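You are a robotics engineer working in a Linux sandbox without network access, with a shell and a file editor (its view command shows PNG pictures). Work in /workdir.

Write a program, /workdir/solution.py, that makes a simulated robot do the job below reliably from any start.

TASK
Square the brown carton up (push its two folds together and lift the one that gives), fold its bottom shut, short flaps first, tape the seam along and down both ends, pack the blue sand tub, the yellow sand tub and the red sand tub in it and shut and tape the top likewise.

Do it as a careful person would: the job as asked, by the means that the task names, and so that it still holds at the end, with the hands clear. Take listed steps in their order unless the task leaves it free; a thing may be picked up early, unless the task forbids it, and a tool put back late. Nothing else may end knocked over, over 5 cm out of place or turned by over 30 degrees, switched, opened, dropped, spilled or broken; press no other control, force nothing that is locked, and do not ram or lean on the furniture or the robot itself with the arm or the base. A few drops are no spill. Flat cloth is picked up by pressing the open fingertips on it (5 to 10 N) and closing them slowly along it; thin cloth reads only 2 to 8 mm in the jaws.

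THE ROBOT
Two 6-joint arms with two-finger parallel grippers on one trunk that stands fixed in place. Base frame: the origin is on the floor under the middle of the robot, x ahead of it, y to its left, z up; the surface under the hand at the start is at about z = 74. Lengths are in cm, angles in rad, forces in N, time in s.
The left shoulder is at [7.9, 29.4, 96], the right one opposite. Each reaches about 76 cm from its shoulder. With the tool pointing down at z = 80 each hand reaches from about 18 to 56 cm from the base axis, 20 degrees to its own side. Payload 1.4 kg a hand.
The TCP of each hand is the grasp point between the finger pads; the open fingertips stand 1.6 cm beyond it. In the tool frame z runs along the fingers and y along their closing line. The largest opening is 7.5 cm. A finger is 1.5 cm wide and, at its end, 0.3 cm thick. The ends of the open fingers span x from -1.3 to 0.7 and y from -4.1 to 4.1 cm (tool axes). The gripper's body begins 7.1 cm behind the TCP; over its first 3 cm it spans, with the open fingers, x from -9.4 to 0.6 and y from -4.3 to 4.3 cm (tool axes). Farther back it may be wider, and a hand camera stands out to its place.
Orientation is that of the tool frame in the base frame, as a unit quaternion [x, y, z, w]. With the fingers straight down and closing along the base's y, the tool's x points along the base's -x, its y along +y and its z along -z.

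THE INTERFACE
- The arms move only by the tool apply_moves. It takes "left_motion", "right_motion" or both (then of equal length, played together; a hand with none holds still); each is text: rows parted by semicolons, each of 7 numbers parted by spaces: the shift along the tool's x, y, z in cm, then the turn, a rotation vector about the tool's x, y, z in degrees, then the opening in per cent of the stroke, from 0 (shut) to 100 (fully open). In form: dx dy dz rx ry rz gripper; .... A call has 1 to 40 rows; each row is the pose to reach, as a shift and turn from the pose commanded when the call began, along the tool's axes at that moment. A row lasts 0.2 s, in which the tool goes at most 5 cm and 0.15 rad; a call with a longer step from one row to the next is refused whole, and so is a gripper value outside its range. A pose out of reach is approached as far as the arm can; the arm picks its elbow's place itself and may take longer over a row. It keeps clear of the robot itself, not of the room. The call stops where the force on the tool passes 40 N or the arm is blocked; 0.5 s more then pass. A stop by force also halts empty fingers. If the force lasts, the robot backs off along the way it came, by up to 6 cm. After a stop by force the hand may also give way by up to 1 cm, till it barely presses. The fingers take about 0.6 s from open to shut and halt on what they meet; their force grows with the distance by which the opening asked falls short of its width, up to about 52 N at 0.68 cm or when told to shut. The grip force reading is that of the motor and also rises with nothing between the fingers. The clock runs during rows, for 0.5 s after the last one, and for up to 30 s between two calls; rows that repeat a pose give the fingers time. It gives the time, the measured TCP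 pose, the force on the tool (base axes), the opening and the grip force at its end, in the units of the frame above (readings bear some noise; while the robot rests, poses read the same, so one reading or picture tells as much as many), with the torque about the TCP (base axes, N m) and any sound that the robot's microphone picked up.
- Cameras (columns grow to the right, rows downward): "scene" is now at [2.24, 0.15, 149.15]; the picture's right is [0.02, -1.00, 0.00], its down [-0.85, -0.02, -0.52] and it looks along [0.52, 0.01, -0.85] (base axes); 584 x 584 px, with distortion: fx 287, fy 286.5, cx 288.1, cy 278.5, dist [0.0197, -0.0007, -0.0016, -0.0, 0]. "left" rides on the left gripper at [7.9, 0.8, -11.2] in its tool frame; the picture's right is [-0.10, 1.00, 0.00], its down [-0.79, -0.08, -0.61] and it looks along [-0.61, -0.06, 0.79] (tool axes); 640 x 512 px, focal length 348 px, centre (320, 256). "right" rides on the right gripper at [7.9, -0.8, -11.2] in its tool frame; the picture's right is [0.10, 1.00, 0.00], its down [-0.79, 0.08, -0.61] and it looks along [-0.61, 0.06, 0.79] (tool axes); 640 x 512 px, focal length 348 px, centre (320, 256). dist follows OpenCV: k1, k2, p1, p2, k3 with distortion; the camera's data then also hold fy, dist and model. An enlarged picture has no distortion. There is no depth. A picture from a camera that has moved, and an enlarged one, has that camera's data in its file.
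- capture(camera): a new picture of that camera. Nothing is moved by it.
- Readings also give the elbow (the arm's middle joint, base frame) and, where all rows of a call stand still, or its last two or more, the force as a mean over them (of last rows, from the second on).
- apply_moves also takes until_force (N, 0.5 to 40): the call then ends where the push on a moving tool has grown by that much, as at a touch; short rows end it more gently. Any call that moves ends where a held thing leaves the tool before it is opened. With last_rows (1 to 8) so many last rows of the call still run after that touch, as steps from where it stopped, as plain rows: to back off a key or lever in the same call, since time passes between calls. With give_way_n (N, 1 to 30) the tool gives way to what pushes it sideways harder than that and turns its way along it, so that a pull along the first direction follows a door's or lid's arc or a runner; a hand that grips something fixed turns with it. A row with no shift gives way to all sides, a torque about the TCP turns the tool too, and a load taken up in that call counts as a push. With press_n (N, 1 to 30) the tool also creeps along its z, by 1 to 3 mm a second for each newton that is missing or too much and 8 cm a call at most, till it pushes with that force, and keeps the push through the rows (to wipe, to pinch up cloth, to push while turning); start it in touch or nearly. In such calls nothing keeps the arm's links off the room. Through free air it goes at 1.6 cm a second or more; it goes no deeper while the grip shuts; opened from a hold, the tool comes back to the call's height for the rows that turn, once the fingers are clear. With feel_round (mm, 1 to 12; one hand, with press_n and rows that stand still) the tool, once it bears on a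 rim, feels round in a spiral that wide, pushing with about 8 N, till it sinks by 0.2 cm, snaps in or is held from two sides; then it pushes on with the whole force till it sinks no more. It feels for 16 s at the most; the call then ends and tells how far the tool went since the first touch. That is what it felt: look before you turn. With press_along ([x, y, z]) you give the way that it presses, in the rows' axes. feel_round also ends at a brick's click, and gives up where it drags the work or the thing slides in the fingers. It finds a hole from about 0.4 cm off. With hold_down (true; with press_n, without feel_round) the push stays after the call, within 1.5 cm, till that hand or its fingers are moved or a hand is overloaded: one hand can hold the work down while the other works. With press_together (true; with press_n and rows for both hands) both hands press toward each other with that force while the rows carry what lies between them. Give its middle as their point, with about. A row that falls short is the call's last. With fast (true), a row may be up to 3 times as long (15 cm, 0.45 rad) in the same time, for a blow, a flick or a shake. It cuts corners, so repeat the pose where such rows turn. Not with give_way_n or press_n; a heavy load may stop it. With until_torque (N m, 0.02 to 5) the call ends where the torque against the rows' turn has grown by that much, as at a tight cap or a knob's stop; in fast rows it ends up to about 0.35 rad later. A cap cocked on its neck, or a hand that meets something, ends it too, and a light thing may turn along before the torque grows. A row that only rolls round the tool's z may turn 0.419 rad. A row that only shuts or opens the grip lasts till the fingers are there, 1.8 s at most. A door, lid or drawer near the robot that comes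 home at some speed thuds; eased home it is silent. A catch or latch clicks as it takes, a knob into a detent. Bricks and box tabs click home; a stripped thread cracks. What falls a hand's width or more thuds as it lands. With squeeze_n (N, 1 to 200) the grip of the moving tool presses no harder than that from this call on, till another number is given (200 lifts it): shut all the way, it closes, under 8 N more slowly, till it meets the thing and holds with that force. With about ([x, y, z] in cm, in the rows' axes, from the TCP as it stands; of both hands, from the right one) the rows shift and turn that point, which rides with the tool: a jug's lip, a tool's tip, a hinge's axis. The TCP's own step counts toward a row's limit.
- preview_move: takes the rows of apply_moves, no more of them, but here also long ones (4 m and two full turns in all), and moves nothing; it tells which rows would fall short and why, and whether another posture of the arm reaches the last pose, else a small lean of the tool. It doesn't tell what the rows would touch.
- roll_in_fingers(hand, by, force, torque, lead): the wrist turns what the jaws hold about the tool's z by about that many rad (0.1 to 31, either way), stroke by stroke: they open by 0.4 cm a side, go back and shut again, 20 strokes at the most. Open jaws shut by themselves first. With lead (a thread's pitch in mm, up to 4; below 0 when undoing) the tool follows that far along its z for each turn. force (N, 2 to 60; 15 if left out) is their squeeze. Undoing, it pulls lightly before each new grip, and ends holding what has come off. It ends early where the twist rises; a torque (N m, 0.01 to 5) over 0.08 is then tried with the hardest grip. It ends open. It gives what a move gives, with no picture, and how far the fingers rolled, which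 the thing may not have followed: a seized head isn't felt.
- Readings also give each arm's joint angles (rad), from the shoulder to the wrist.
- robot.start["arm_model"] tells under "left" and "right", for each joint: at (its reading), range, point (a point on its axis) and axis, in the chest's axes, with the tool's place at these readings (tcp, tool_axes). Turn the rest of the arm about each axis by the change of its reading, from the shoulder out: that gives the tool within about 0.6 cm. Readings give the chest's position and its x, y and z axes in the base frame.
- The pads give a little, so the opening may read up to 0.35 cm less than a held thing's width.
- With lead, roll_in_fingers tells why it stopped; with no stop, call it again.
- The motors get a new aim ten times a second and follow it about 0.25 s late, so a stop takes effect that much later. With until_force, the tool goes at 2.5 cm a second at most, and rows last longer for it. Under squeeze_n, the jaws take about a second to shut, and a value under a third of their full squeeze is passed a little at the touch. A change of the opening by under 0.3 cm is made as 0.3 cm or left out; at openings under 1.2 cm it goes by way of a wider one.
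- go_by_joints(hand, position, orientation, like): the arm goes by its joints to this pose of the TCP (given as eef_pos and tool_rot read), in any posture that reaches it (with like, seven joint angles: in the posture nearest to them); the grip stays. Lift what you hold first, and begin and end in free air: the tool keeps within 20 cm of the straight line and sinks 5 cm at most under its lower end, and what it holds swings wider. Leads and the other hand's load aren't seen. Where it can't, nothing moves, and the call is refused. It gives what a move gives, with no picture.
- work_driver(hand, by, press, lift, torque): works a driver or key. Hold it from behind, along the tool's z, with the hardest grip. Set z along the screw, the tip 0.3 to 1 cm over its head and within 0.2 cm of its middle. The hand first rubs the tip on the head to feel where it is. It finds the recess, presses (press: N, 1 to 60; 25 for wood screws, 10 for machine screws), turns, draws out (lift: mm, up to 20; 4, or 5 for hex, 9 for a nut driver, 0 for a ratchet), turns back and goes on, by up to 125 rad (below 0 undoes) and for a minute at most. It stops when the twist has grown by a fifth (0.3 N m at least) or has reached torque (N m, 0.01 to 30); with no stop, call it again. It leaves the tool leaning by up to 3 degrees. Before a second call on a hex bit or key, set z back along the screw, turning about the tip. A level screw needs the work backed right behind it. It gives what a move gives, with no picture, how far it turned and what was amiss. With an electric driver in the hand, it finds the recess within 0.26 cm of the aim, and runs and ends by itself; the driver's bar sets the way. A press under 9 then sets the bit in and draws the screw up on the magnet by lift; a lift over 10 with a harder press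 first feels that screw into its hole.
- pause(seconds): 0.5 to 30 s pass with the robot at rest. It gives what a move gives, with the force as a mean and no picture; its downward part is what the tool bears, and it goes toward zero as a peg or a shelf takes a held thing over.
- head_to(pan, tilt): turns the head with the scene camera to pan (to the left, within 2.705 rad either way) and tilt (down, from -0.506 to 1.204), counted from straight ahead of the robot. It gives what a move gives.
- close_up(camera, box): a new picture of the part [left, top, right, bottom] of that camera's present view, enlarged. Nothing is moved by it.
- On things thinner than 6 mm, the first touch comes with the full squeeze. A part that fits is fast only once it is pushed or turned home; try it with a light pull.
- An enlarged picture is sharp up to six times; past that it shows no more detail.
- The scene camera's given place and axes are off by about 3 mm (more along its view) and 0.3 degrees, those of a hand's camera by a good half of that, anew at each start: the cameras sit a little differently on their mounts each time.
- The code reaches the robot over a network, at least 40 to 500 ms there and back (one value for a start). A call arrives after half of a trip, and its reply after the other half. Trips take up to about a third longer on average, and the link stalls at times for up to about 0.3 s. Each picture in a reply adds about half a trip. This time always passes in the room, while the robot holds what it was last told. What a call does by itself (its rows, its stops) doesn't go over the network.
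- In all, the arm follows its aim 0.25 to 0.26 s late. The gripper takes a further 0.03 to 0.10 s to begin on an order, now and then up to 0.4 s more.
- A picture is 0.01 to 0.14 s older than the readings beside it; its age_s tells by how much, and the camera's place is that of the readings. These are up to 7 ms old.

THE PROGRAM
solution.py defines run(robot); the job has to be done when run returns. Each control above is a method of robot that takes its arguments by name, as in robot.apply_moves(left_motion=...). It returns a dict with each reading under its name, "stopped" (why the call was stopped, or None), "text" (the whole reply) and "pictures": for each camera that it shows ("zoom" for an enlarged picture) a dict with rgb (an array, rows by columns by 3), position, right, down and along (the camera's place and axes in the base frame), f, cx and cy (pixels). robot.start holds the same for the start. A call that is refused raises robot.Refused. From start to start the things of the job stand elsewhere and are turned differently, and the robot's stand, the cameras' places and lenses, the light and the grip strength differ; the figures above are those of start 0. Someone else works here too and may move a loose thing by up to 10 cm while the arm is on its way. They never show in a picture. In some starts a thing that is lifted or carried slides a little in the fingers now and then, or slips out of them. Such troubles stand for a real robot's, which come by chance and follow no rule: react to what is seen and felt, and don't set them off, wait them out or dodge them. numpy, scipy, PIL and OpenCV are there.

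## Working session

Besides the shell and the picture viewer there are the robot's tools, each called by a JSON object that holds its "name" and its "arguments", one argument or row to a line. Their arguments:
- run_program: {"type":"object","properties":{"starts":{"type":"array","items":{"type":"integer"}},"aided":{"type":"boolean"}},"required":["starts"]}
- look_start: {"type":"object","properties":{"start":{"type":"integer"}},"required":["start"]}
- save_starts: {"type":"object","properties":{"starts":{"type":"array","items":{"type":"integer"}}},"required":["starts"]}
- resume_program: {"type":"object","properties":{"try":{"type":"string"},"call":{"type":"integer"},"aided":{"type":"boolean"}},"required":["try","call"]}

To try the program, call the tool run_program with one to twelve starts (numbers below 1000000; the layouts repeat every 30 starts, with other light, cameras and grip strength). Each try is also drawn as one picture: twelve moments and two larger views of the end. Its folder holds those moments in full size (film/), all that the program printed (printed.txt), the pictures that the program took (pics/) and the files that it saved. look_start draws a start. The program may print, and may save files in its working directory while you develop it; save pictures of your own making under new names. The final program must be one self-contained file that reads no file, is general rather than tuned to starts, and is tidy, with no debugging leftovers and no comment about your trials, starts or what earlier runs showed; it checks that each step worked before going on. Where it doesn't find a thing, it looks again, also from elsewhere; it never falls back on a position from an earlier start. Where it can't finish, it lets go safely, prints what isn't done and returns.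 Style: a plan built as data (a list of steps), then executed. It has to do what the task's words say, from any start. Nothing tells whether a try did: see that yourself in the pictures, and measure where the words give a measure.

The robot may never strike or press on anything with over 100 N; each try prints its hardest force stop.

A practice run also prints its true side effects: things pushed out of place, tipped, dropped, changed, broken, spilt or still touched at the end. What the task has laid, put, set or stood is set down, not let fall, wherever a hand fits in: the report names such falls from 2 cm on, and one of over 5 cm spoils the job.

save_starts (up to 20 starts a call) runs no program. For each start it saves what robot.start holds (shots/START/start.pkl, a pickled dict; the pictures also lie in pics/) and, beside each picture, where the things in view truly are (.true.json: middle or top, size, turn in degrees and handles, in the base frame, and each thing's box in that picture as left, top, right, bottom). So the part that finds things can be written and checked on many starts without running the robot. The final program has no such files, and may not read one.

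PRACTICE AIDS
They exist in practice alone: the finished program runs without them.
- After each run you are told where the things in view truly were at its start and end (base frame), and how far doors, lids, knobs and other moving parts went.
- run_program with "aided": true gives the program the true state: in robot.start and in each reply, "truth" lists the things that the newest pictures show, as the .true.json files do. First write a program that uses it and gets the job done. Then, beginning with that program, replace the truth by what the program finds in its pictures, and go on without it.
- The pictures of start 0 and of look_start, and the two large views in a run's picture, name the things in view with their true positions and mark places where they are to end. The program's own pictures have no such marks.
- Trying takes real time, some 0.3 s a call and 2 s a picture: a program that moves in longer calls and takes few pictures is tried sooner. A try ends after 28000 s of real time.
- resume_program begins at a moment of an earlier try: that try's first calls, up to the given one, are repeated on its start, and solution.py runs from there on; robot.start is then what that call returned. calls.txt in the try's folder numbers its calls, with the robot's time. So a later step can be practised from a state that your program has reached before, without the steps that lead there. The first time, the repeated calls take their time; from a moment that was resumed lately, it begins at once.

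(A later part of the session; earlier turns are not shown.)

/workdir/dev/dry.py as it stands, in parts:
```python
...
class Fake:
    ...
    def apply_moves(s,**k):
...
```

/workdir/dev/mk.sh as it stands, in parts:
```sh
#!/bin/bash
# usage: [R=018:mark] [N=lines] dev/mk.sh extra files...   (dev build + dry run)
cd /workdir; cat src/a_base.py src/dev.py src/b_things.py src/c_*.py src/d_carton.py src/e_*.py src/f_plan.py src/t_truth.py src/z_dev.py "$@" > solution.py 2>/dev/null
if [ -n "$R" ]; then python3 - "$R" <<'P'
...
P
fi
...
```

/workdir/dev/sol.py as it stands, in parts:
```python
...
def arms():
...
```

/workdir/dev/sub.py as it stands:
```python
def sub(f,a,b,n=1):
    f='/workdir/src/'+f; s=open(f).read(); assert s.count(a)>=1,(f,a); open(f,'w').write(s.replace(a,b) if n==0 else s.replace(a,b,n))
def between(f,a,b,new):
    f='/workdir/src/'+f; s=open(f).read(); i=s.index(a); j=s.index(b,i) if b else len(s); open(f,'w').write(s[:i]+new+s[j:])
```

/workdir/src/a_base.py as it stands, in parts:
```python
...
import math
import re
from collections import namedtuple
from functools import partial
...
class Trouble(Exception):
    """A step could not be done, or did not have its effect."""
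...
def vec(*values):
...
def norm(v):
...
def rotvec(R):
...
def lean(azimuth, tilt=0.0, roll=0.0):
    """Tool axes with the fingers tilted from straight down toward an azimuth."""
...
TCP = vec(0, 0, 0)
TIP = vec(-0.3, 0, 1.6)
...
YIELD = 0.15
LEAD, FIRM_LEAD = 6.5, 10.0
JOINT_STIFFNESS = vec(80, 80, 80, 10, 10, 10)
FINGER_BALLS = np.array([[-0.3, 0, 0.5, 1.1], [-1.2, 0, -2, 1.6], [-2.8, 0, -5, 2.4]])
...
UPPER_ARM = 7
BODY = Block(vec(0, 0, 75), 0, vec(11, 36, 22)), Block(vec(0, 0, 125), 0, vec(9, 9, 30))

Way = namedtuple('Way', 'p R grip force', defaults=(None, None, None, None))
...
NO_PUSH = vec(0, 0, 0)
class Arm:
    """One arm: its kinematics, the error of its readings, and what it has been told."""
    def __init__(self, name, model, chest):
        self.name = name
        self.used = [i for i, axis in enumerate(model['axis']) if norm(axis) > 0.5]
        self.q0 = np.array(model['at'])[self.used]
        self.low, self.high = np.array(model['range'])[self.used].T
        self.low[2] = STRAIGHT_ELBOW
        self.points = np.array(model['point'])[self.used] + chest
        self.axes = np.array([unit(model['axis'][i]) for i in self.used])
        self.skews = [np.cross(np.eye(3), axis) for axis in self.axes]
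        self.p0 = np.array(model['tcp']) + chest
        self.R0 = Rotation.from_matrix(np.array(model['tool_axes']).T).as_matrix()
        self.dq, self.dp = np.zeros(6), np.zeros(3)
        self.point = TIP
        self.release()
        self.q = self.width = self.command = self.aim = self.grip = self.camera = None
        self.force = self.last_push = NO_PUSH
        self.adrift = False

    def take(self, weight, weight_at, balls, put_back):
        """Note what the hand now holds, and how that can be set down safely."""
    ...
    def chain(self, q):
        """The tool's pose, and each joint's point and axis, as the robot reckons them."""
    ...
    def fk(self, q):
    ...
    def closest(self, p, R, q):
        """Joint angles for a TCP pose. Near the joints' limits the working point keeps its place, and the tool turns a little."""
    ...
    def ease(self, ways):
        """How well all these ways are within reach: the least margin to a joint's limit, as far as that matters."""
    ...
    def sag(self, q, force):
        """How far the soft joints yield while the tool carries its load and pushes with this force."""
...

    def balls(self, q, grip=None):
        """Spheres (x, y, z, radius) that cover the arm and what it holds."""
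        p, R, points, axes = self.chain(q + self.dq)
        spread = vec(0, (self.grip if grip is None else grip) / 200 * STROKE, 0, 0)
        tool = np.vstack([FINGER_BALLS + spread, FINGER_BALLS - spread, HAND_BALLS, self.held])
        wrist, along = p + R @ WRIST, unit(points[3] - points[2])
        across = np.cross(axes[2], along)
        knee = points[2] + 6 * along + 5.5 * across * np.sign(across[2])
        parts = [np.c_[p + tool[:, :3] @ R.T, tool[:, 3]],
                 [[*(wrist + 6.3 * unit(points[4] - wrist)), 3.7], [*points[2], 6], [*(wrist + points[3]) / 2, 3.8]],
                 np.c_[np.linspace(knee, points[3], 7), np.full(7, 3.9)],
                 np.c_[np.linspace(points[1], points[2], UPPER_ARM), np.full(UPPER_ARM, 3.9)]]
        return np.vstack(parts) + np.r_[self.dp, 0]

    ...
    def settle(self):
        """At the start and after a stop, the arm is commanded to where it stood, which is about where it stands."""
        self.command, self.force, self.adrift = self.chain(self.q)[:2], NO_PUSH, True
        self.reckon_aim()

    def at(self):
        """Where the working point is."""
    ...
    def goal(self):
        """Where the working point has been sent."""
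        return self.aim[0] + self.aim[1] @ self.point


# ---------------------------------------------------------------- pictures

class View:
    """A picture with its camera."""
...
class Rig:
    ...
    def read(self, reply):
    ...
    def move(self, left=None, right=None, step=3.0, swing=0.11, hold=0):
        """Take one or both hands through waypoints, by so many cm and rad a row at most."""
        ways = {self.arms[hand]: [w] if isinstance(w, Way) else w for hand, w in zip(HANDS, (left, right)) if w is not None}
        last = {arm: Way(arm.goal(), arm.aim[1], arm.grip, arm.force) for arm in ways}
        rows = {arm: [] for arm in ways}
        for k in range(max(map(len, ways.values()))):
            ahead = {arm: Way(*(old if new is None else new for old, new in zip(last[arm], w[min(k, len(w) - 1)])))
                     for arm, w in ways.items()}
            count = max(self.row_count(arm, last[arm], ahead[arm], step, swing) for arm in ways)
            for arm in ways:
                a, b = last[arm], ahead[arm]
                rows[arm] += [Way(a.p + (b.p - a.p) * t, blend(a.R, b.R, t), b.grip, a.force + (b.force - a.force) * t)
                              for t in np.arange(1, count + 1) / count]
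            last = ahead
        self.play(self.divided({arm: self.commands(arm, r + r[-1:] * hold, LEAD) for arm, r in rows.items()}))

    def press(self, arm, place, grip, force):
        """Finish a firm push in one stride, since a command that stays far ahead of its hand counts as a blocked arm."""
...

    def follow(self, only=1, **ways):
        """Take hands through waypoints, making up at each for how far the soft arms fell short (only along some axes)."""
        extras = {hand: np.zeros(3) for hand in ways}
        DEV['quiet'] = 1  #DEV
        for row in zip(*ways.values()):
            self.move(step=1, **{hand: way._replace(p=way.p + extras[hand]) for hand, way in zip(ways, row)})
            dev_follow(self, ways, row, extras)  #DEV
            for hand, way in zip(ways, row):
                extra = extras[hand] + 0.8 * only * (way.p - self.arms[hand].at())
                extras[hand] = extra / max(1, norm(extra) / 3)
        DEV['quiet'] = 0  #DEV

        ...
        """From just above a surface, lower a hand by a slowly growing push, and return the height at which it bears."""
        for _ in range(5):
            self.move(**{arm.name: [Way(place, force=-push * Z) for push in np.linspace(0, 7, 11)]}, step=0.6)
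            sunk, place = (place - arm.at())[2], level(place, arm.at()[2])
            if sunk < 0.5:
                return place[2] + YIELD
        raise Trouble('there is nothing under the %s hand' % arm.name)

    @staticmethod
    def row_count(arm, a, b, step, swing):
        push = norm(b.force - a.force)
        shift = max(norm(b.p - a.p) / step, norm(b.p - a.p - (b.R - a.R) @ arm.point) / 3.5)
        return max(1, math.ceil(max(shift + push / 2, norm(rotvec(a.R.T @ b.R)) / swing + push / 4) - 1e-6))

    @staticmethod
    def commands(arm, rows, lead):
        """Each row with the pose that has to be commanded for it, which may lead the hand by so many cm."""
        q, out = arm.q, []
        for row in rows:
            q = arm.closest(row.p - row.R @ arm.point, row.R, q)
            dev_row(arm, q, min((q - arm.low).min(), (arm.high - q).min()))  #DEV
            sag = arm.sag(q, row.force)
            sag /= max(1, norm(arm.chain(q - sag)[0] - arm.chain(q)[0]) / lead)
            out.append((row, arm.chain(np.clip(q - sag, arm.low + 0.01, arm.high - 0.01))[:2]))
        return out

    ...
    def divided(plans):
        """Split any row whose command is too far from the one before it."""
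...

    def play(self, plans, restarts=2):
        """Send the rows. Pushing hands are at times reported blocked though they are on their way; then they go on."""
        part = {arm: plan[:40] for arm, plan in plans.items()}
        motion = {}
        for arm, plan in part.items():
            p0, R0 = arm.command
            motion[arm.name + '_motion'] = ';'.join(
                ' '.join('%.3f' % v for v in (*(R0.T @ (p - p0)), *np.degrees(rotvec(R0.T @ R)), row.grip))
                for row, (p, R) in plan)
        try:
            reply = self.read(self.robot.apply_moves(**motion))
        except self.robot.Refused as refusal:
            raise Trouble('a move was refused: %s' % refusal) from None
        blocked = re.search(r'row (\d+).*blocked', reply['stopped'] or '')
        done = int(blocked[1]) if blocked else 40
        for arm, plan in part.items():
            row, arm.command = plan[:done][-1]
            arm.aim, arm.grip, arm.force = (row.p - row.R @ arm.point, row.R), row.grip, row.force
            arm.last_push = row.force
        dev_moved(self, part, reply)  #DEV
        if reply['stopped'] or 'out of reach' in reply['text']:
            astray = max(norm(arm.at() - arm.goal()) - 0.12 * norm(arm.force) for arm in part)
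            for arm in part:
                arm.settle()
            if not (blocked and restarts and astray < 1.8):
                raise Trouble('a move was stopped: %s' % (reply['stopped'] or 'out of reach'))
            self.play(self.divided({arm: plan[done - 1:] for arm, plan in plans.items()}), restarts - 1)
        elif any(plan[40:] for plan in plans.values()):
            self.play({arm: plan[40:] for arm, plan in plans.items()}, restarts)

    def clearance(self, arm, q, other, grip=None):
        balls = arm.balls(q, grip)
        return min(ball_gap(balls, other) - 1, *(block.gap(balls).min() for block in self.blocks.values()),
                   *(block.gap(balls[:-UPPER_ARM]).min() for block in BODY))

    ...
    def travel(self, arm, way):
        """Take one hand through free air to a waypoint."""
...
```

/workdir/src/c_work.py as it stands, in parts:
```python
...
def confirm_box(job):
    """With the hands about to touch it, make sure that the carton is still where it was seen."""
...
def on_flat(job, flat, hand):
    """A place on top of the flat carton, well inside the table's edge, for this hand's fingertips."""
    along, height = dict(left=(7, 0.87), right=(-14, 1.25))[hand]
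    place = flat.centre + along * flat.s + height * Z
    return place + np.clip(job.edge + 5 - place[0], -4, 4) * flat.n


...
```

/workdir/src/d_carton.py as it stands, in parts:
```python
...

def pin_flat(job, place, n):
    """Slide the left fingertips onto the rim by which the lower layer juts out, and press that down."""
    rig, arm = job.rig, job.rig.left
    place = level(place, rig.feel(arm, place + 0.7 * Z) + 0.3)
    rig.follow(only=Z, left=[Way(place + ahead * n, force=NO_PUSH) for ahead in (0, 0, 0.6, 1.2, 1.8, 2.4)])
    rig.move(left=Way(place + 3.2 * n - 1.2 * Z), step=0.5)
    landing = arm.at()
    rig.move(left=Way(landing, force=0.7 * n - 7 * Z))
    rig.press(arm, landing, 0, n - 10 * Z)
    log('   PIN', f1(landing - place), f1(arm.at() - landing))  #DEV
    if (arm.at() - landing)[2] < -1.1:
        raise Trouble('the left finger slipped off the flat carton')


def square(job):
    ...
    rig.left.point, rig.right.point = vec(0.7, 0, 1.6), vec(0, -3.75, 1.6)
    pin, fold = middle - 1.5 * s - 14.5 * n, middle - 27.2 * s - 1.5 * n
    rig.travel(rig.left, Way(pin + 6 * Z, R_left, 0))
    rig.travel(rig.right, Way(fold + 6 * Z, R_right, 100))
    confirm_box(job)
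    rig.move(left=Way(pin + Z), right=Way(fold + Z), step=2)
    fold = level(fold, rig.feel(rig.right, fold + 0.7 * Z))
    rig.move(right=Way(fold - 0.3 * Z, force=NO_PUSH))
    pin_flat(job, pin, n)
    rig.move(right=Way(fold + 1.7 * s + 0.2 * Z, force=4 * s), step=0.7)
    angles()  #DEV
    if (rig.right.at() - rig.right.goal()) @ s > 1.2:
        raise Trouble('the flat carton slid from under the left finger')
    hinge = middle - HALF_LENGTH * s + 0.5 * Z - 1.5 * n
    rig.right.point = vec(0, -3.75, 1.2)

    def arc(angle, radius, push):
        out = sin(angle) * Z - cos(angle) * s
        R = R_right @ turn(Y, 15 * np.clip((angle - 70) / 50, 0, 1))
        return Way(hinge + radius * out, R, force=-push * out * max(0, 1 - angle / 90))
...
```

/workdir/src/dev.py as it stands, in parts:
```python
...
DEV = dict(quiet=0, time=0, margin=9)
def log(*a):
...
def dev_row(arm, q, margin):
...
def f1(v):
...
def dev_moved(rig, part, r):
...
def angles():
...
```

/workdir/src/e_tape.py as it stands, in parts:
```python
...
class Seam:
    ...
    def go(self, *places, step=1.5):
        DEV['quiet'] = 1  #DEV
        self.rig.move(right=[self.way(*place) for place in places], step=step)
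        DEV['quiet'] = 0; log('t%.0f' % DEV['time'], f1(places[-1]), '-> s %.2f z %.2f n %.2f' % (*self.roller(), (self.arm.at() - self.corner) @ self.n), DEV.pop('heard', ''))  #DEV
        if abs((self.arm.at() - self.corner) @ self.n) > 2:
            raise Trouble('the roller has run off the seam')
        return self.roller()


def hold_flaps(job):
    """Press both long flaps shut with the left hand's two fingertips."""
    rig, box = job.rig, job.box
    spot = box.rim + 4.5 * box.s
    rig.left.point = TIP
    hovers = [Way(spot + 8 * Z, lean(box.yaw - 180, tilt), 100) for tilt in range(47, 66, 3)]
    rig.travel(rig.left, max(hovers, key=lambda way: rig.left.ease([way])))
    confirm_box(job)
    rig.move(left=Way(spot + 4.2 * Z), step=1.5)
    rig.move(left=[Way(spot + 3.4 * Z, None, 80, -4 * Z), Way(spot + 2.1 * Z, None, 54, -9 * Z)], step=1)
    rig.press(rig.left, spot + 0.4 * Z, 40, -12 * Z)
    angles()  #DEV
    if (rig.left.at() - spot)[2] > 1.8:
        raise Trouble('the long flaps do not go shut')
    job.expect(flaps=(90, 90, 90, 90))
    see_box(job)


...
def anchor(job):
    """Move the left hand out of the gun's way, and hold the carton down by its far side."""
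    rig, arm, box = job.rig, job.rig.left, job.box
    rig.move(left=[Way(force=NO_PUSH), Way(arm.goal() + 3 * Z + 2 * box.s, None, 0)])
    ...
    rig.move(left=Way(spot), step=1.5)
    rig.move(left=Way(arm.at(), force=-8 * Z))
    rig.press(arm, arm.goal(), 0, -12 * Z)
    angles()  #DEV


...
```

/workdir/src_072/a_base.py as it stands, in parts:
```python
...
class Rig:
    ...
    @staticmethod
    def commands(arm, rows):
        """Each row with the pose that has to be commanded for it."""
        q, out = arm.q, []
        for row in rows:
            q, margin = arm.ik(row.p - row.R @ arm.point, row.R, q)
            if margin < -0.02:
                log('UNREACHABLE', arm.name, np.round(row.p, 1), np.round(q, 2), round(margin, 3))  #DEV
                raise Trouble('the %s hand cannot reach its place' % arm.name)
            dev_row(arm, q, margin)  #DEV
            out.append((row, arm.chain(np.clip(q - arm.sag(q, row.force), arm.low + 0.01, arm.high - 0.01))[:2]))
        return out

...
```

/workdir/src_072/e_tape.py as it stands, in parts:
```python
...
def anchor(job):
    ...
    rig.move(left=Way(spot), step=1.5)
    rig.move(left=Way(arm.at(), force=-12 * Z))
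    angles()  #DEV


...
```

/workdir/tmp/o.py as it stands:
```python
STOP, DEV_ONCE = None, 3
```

```bash
cd /workdir && cat > tmp/e.py <<'E'
from sub import *
sub('a_base.py', "LEAD, FIRM_LEAD = 6.5, 10.0\n", "SLACK, SLACK_PER_NEWTON = 5.2, 0.36\n")
sub('a_base.py', "vec(11, 36, 22)", "vec(14, 36, 22)")
sub('a_base.py', "        self.adrift = False\n\n    def take", "        self.adrift, self.slack = False, SLACK\n\n    def take")
sub('a_base.py', '''    def balls(self, q, grip=None):''', '''    def command_for(self, q, force):
        """The pose to command for a push. A hand that lags too far behind counts as blocked, so the push may be lessened."""
        place = self.fk(q)[0]
        for share in np.linspace(1, 0.3, 15):
            p, R = self.chain(np.clip(q - self.sag(q, share * force), self.low + 0.01, self.high - 0.01))[:2]
            if norm(p - place) < self.slack + SLACK_PER_NEWTON * norm(share * force + self.weight * Z):
                break
        DEV.setdefault('share', {})[self.name] = share if force.any() else 1  #DEV
        return p, R

    def balls(self, q, grip=None):''')
sub('a_base.py', '''        self.command, self.force, self.adrift = self.chain(self.q)[:2], NO_PUSH, True
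''', '''        self.command, self.force, self.adrift = self.command_for(self.q, NO_PUSH), NO_PUSH, True
''')
between('a_base.py', "        self.play(self.divided({arm: self.commands(arm, r + r[-1:] * hold, LEAD)", "    def follow(", '''        self.play({arm: r + r[-1:] * hold for arm, r in rows.items()})

''')
between('a_base.py', "    def commands(arm, rows, lead):", "    @staticmethod\n    def divided", '''    def commands(arm, rows):
        """Each row with the pose that has to be commanded for it."""
        q, out = arm.q, []
        for row in rows:
            q = arm.closest(row.p - row.R @ arm.point, row.R, q)
            dev_row(arm, q, min((q - arm.low).min(), (arm.high - q).min()))  #DEV
            out.append((row, arm.command_for(q, row.force)))
        return out

''')
between('a_base.py', "    def play(self, plans, restarts=2):", "    def clearance(", '''    def send(self, plans):
        """Make one call of these rows."""
        motion = {}
        for arm, plan in plans.items():
            p0, R0 = arm.command
            motion[arm.name + '_motion'] = ';'.join(
                ' '.join('%.3f' % v for v in (*(R0.T @ (p - p0)), *np.degrees(rotvec(R0.T @ R)), row.grip))
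                for row, (p, R) in plan)
        try:
            reply = self.read(self.robot.apply_moves(**motion))
        except self.robot.Refused as refusal:
            raise Trouble('a move was refused: %s' % refusal) from None
        for arm, plan in plans.items():
            row, arm.command = plan[-1]
            arm.aim, arm.grip, arm.force = (row.p - row.R @ arm.point, row.R), row.grip, row.force
            arm.last_push = row.force
        dev_moved(self, plans, reply)  #DEV
        return reply

    def play(self, rows, restarts=2):
        """Run through the rows. Where a hand counts as blocked though it is in its place, it goes on with a lighter push."""
        plans = self.divided({arm: self.commands(arm, ways) for arm, ways in rows.items()})
        count = max(map(len, plans.values()))
        for first in range(0, count, 40):
            reply = self.send({arm: plan[first:first + 40] for arm, plan in plans.items()})
            if reply['stopped'] or 'out of reach' in reply['text']:
                break
        else:
            return
        last = min(first + 40, count) - 1
        rest = {arm: [row for row, _ in plans[arm][last:]] if arm in plans else [arm.way()] * (count - last) for arm in self.arms.values()}
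        astray = max(norm(arm.at() - arm.goal()) - 0.12 * norm(arm.force) for arm in plans)
        for arm in self.arms.values() if reply['stopped'] else plans:
            arm.settle()
        if not ('blocked' in (reply['stopped'] or '') and restarts and astray < 3):
            raise Trouble('a move was stopped: %s' % (reply['stopped'] or 'out of reach'))
        for arm in plans:
            arm.slack = max(arm.slack - 0.7, SLACK - 1.4)
        self.play(rest, restarts - 1)

''')
sub('a_base.py', '''        last = {arm: Way(arm.goal(), arm.aim[1], arm.grip, arm.force) for arm in ways}''', '''        last = {arm: arm.way() for arm in ways}''')
sub('a_base.py', '''        return self.aim[0] + self.aim[1] @ self.point
''', '''        return self.aim[0] + self.aim[1] @ self.point

    def way(self):
        """The waypoint to which the hand has been sent."""
        return Way(self.goal(), self.aim[1], self.grip, self.force)
''')
sub('a_base.py', "import re\n", "")
sub('d_carton.py', '''def pin_flat(job, place, n):''', '''def pin_flat(job, place, s, n):''')
sub('d_carton.py', '''    rig.move(left=Way(landing, force=0.7 * n - 7 * Z))
    rig.press(arm, landing, 0, n - 10 * Z)
''', '''    rig.move(left=Way(landing, force=1.5 * n - 2.7 * s - 10 * Z))
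''')
sub('d_carton.py', "    pin_flat(job, pin, n)\n", "    pin_flat(job, pin, s, n)\n")
between('e_tape.py', "def hold_flaps(job):", "    angles()  #DEV\n    if (rig.left.at() - spot)[2]", '''def hold_flaps(job):
    """Press both long flaps shut with the left hand's two fingertips. A push that slants along the fingers spares the soft wrist."""
    rig, box = job.rig, job.box
    spot, slant = box.rim + 7.5 * box.s, -Z - 0.35 * box.s
    rig.left.point = TIP
    hovers = [Way(spot + 8 * Z, lean(box.yaw - 180, tilt), 100) for tilt in range(41, 66, 2)]
    rig.travel(rig.left, max(hovers, key=lambda way: min(0.15, rig.left.ease([way]))))
    log('   TILT', round(math.degrees(math.acos(-rig.left.aim[1][2, 2]))))  #DEV
    confirm_box(job)
    rig.move(left=Way(spot + 4.2 * Z), step=1.5)
    rig.move(left=[Way(spot + 3.4 * Z, None, 80, 4 * slant), Way(spot + 2.1 * Z - 0.3 * box.s, None, 54, 9 * slant),
                   Way(spot + 0.4 * Z - 0.6 * box.s, None, 40, 12 * slant)], step=1)
''')
sub('e_tape.py', '''    rig.move(left=Way(arm.at(), force=-8 * Z))
    rig.press(arm, arm.goal(), 0, -12 * Z)
''', '''    rig.move(left=Way(arm.at(), force=-12 * Z))
''')
sub('c_work.py', '''    return place + np.clip(job.edge + 5 - place[0], -4, 4) * flat.n''', '''    return place + np.clip(max(job.edge + 5, nearest) - place[0], -4, 7) * flat.n''')
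sub('c_work.py', '''    along, height = dict(left=(7, 0.87), right=(-14, 1.25))[hand]''', '''    along, height, nearest = dict(left=(7, 0.87, 35), right=(-14, 1.25, 42))[hand]''')
sub('dev.py', '''' F' + f1(a.force) + 'lag' + f1(a.command[0] - a.chain(a.q)[0]) if a.force.any() else \'\'''', '''' F' + f1(a.force) + 'lag %.1f*%.2f' % (norm(a.command[0] - a.fk(a.q)[0]), DEV['share'][a.name]) if a.force.any() else \'\'''')
E
PYTHONPATH=dev ./py tmp/e.py; grep -n "re\.\(search\|match\)" src/*.py; sed -n 1,60p src/c_see.py
```

```text
# ---------------------------------------------------------------- seeing

def cuboid(centre, half, axes=np.eye(3)):
    return centre + np.array(list(product((-1, 1), repeat=3))) * half @ axes


def cylinder(centre, radius, height):
    return np.array([centre + radius * toward(a) + z * Z for a in range(0, 360, 15) for z in (-height / 2, height / 2)])


def paint(canvas, pixels):
    cv2.fillConvexPoly(canvas, cv2.convexHull(np.round(pixels * 16).astype(np.int32)), 255, cv2.LINE_8, 4)


def paint_balls(canvas, view, balls, corner=(0, 0)):
    balls = balls[(balls[:, :3] - view.p) @ view.R[2] > 10]
    for pixel, radius in zip(view.pixel(balls[:, :3]) - corner, balls[:, 3] * view.scale(balls[:, :3])):
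        cv2.circle(canvas, (int(pixel[0]), int(pixel[1])), int(radius), 255, -1)


def silhouette(view, parts, balls=()):
    canvas = np.zeros(view.rgb.shape[:2], np.uint8)
    for part in parts:
        paint(canvas, view.pixel(part))
    for some in balls:
        paint_balls(canvas, view, some)
    return canvas


def log_colour(view):
    return np.log(cv2.GaussianBlur(view.rgb.astype(np.float32), (0, 0), 0.8) + 4)


def table_colour(view):
    """The table is the coolest colour in front of the robot; all others are judged against it, whatever the light."""
    samples = view.sample(log_colour(view), np.array([[(x, y, TABLE) for x in range(42, 66, 2) for y in range(-45, 25, 2)]]))[0]
    return np.median(samples[np.argsort(samples[:, 0] - samples[:, 2])[:len(samples) * 3 // 10]], 0)


class Colours:
    """What each pixel of a picture seems to show."""

    def __init__(self, view, table):
        r, g, b = np.moveaxis(log_colour(view) - table, 2, 0)
        self.light = (r + g) / 2
        self.red = r - g > 0.85
        self.yellow = (g - b > 0.5) & (r - g < 0.34 * (g - b))
        self.blue = b - g > 0.4
        self.brown = (r - b > 0.42) & ~self.red & ~self.yellow
        self.orange = self.brown & (r - b > 1.05) & (r - g > 0.4) & (self.light > -0.9)
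        self.table = (np.abs(r - b) < 0.3) & (self.light > -0.35)
        self.dark = (r - b < 0.42) & (self.light < -0.35)


def evidence_within(view, evidence, parts):
    """Evidence is 1 where a thing seems to be, -1 where it is not, and 0 where that cannot be told."""
    inside = silhouette(view, parts)
    return cv2.mean(evidence, inside)[0] * cv2.countNonZero(inside)
```

```bash
cd /workdir && sed -i 's/- place\[0\], -4, 7) \* flat.n/- place[0], -4, 4) * flat.n/' src/c_work.py && dev/mk.sh tmp/o.py && for L in 17 14 25 0; do echo L=$L; L=$L ./py dev/dry.py 2>&1 | grep -E 'TILT|\*0\.|TROUBLE|Error|gap|NO WAY' | cut -c1-200 | head -30; done
```

```text
The carton is packed and taped.
DRY OK arms gap 1.7 time 900 cpu 18.9
L=17
   arms gap 2.3 7/11
   arms gap 2.3 7/9
   arms gap 2.9 6/7
   arms gap 2.5 6/7
   arms gap 2.8 6/7
   arms gap 2.2 6/7
   TILT 45
t325 l (51.4 -14.3 91.7) e(0.0 0.0 -0.0) F(0.0 0.0 -12.0)lag 9.0*0.90 w0.0 
   arms gap 2.3 7/11
   arms gap 2.3 7/9
   arms gap 2.8 6/7
   arms gap 2.2 6/7
   arms gap 2.0 6/7
   arms gap 2.3 6/7
   arms gap 1.7 6/7
   TILT 41
t832 l (51.4 -14.3 84.4) e(0.0 0.0 0.0) F(0.0 0.0 -12.0)lag 8.6*0.85 w0.0 
DRY OK arms gap 1.7 time 902 cpu 18.8
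L=14
t22 l (47.5 -19.0 74.9) e(0.0 0.0 0.0) F(0.0 0.0 -7.0)lag 7.5*0.95 w0.0 r (47.5 -40.0 75.2) e(0.0 0.0 -0.0) F(0.0 0.0 -7.0)lag 3.6*1.00 w0.0 
   arms gap 2.6 7/2
   arms gap 2.6 7/9
   arms gap 2.9 6/7
   arms gap 2.5 6/7
   arms gap 2.8 6/7
   arms gap 2.2 6/7
   TILT 45
t362 l (48.4 -16.5 91.7) e(0.0 0.0 0.0) F(0.0 0.0 -12.0)lag 8.7*0.85 w0.0 
   arms gap 2.6 7/2
   arms gap 2.6 7/9
   arms gap 2.8 6/7
   arms gap 2.2 6/7
   arms gap 2.0 6/7
   arms gap 2.3 6/7
   arms gap 1.7 6/7
   TILT 41
t848 l (48.4 -16.5 84.4) e(0.0 0.0 0.0) F(0.0 0.0 -12.0)lag 8.8*0.85 w0.0 
DRY OK arms gap 1.7 time 917 cpu 18.2
L=25
   arms gap 2.6 7/2
   arms gap 2.6 7/9
   arms gap 2.8 6/7
   arms gap 2.2 6/7
   arms gap 2.0 6/7
   arms gap 2.3 6/7
   arms gap 1.7 6/7
   TILT 41
   arms gap 2.6 7/2
   arms gap 2.6 7/9
   arms gap 2.8 6/7
   arms gap 2.2 6/7
   arms gap 2.0 6/7
   arms gap 2.3 6/7
   arms gap 1.7 6/7
   TILT 41
DRY OK arms gap 1.7 time 922 cpu 20.8
L=0
   arms gap 2.6 7/2
   arms gap 2.6 7/9
   arms gap 2.8 6/7
   arms gap 2.2 6/7
   arms gap 2.0 6/7
   arms gap 2.3 6/7
   arms gap 1.7 6/7
   TILT 41
   arms gap 2.6 7/2
   arms gap 2.6 7/9
   arms gap 2.8 6/7
   arms gap 2.2 6/7
   arms gap 2.0 6/7
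   arms gap 2.3 6/7
   arms gap 1.7 6/7
   TILT 41
DRY OK arms gap 1.7 time 936 cpu 21.6
```

```bash
cd /workdir && cat > tmp/e.py <<'E'
from sub import *
sub('e_tape.py', """(self.arm.at() - self.corner) @ self.n), DEV.pop('heard', ''))""", """(self.arm.at() - self.corner) @ self.n), '*%.2f' % DEV['share']['right'] if DEV['share']['right'] < 1 else '', DEV.pop('heard', ''))""")
E
PYTHONPATH=dev ./py tmp/e.py; dev/mk.sh tmp/o.py;  L=17 ./py dev/dry.py 2>&1 | grep -E '\*0\.' | cut -c1-200
```

```text
The carton is packed and taped.
DRY OK arms gap 1.7 time 900 cpu 20.1
t325 l (51.4 -14.3 91.7) e(0.0 0.0 -0.0) F(0.0 0.0 -12.0)lag 9.0*0.90 w0.0 
t832 l (51.4 -14.3 84.4) e(0.0 0.0 0.0) F(0.0 0.0 -12.0)lag 8.6*0.85 w0.0 
```

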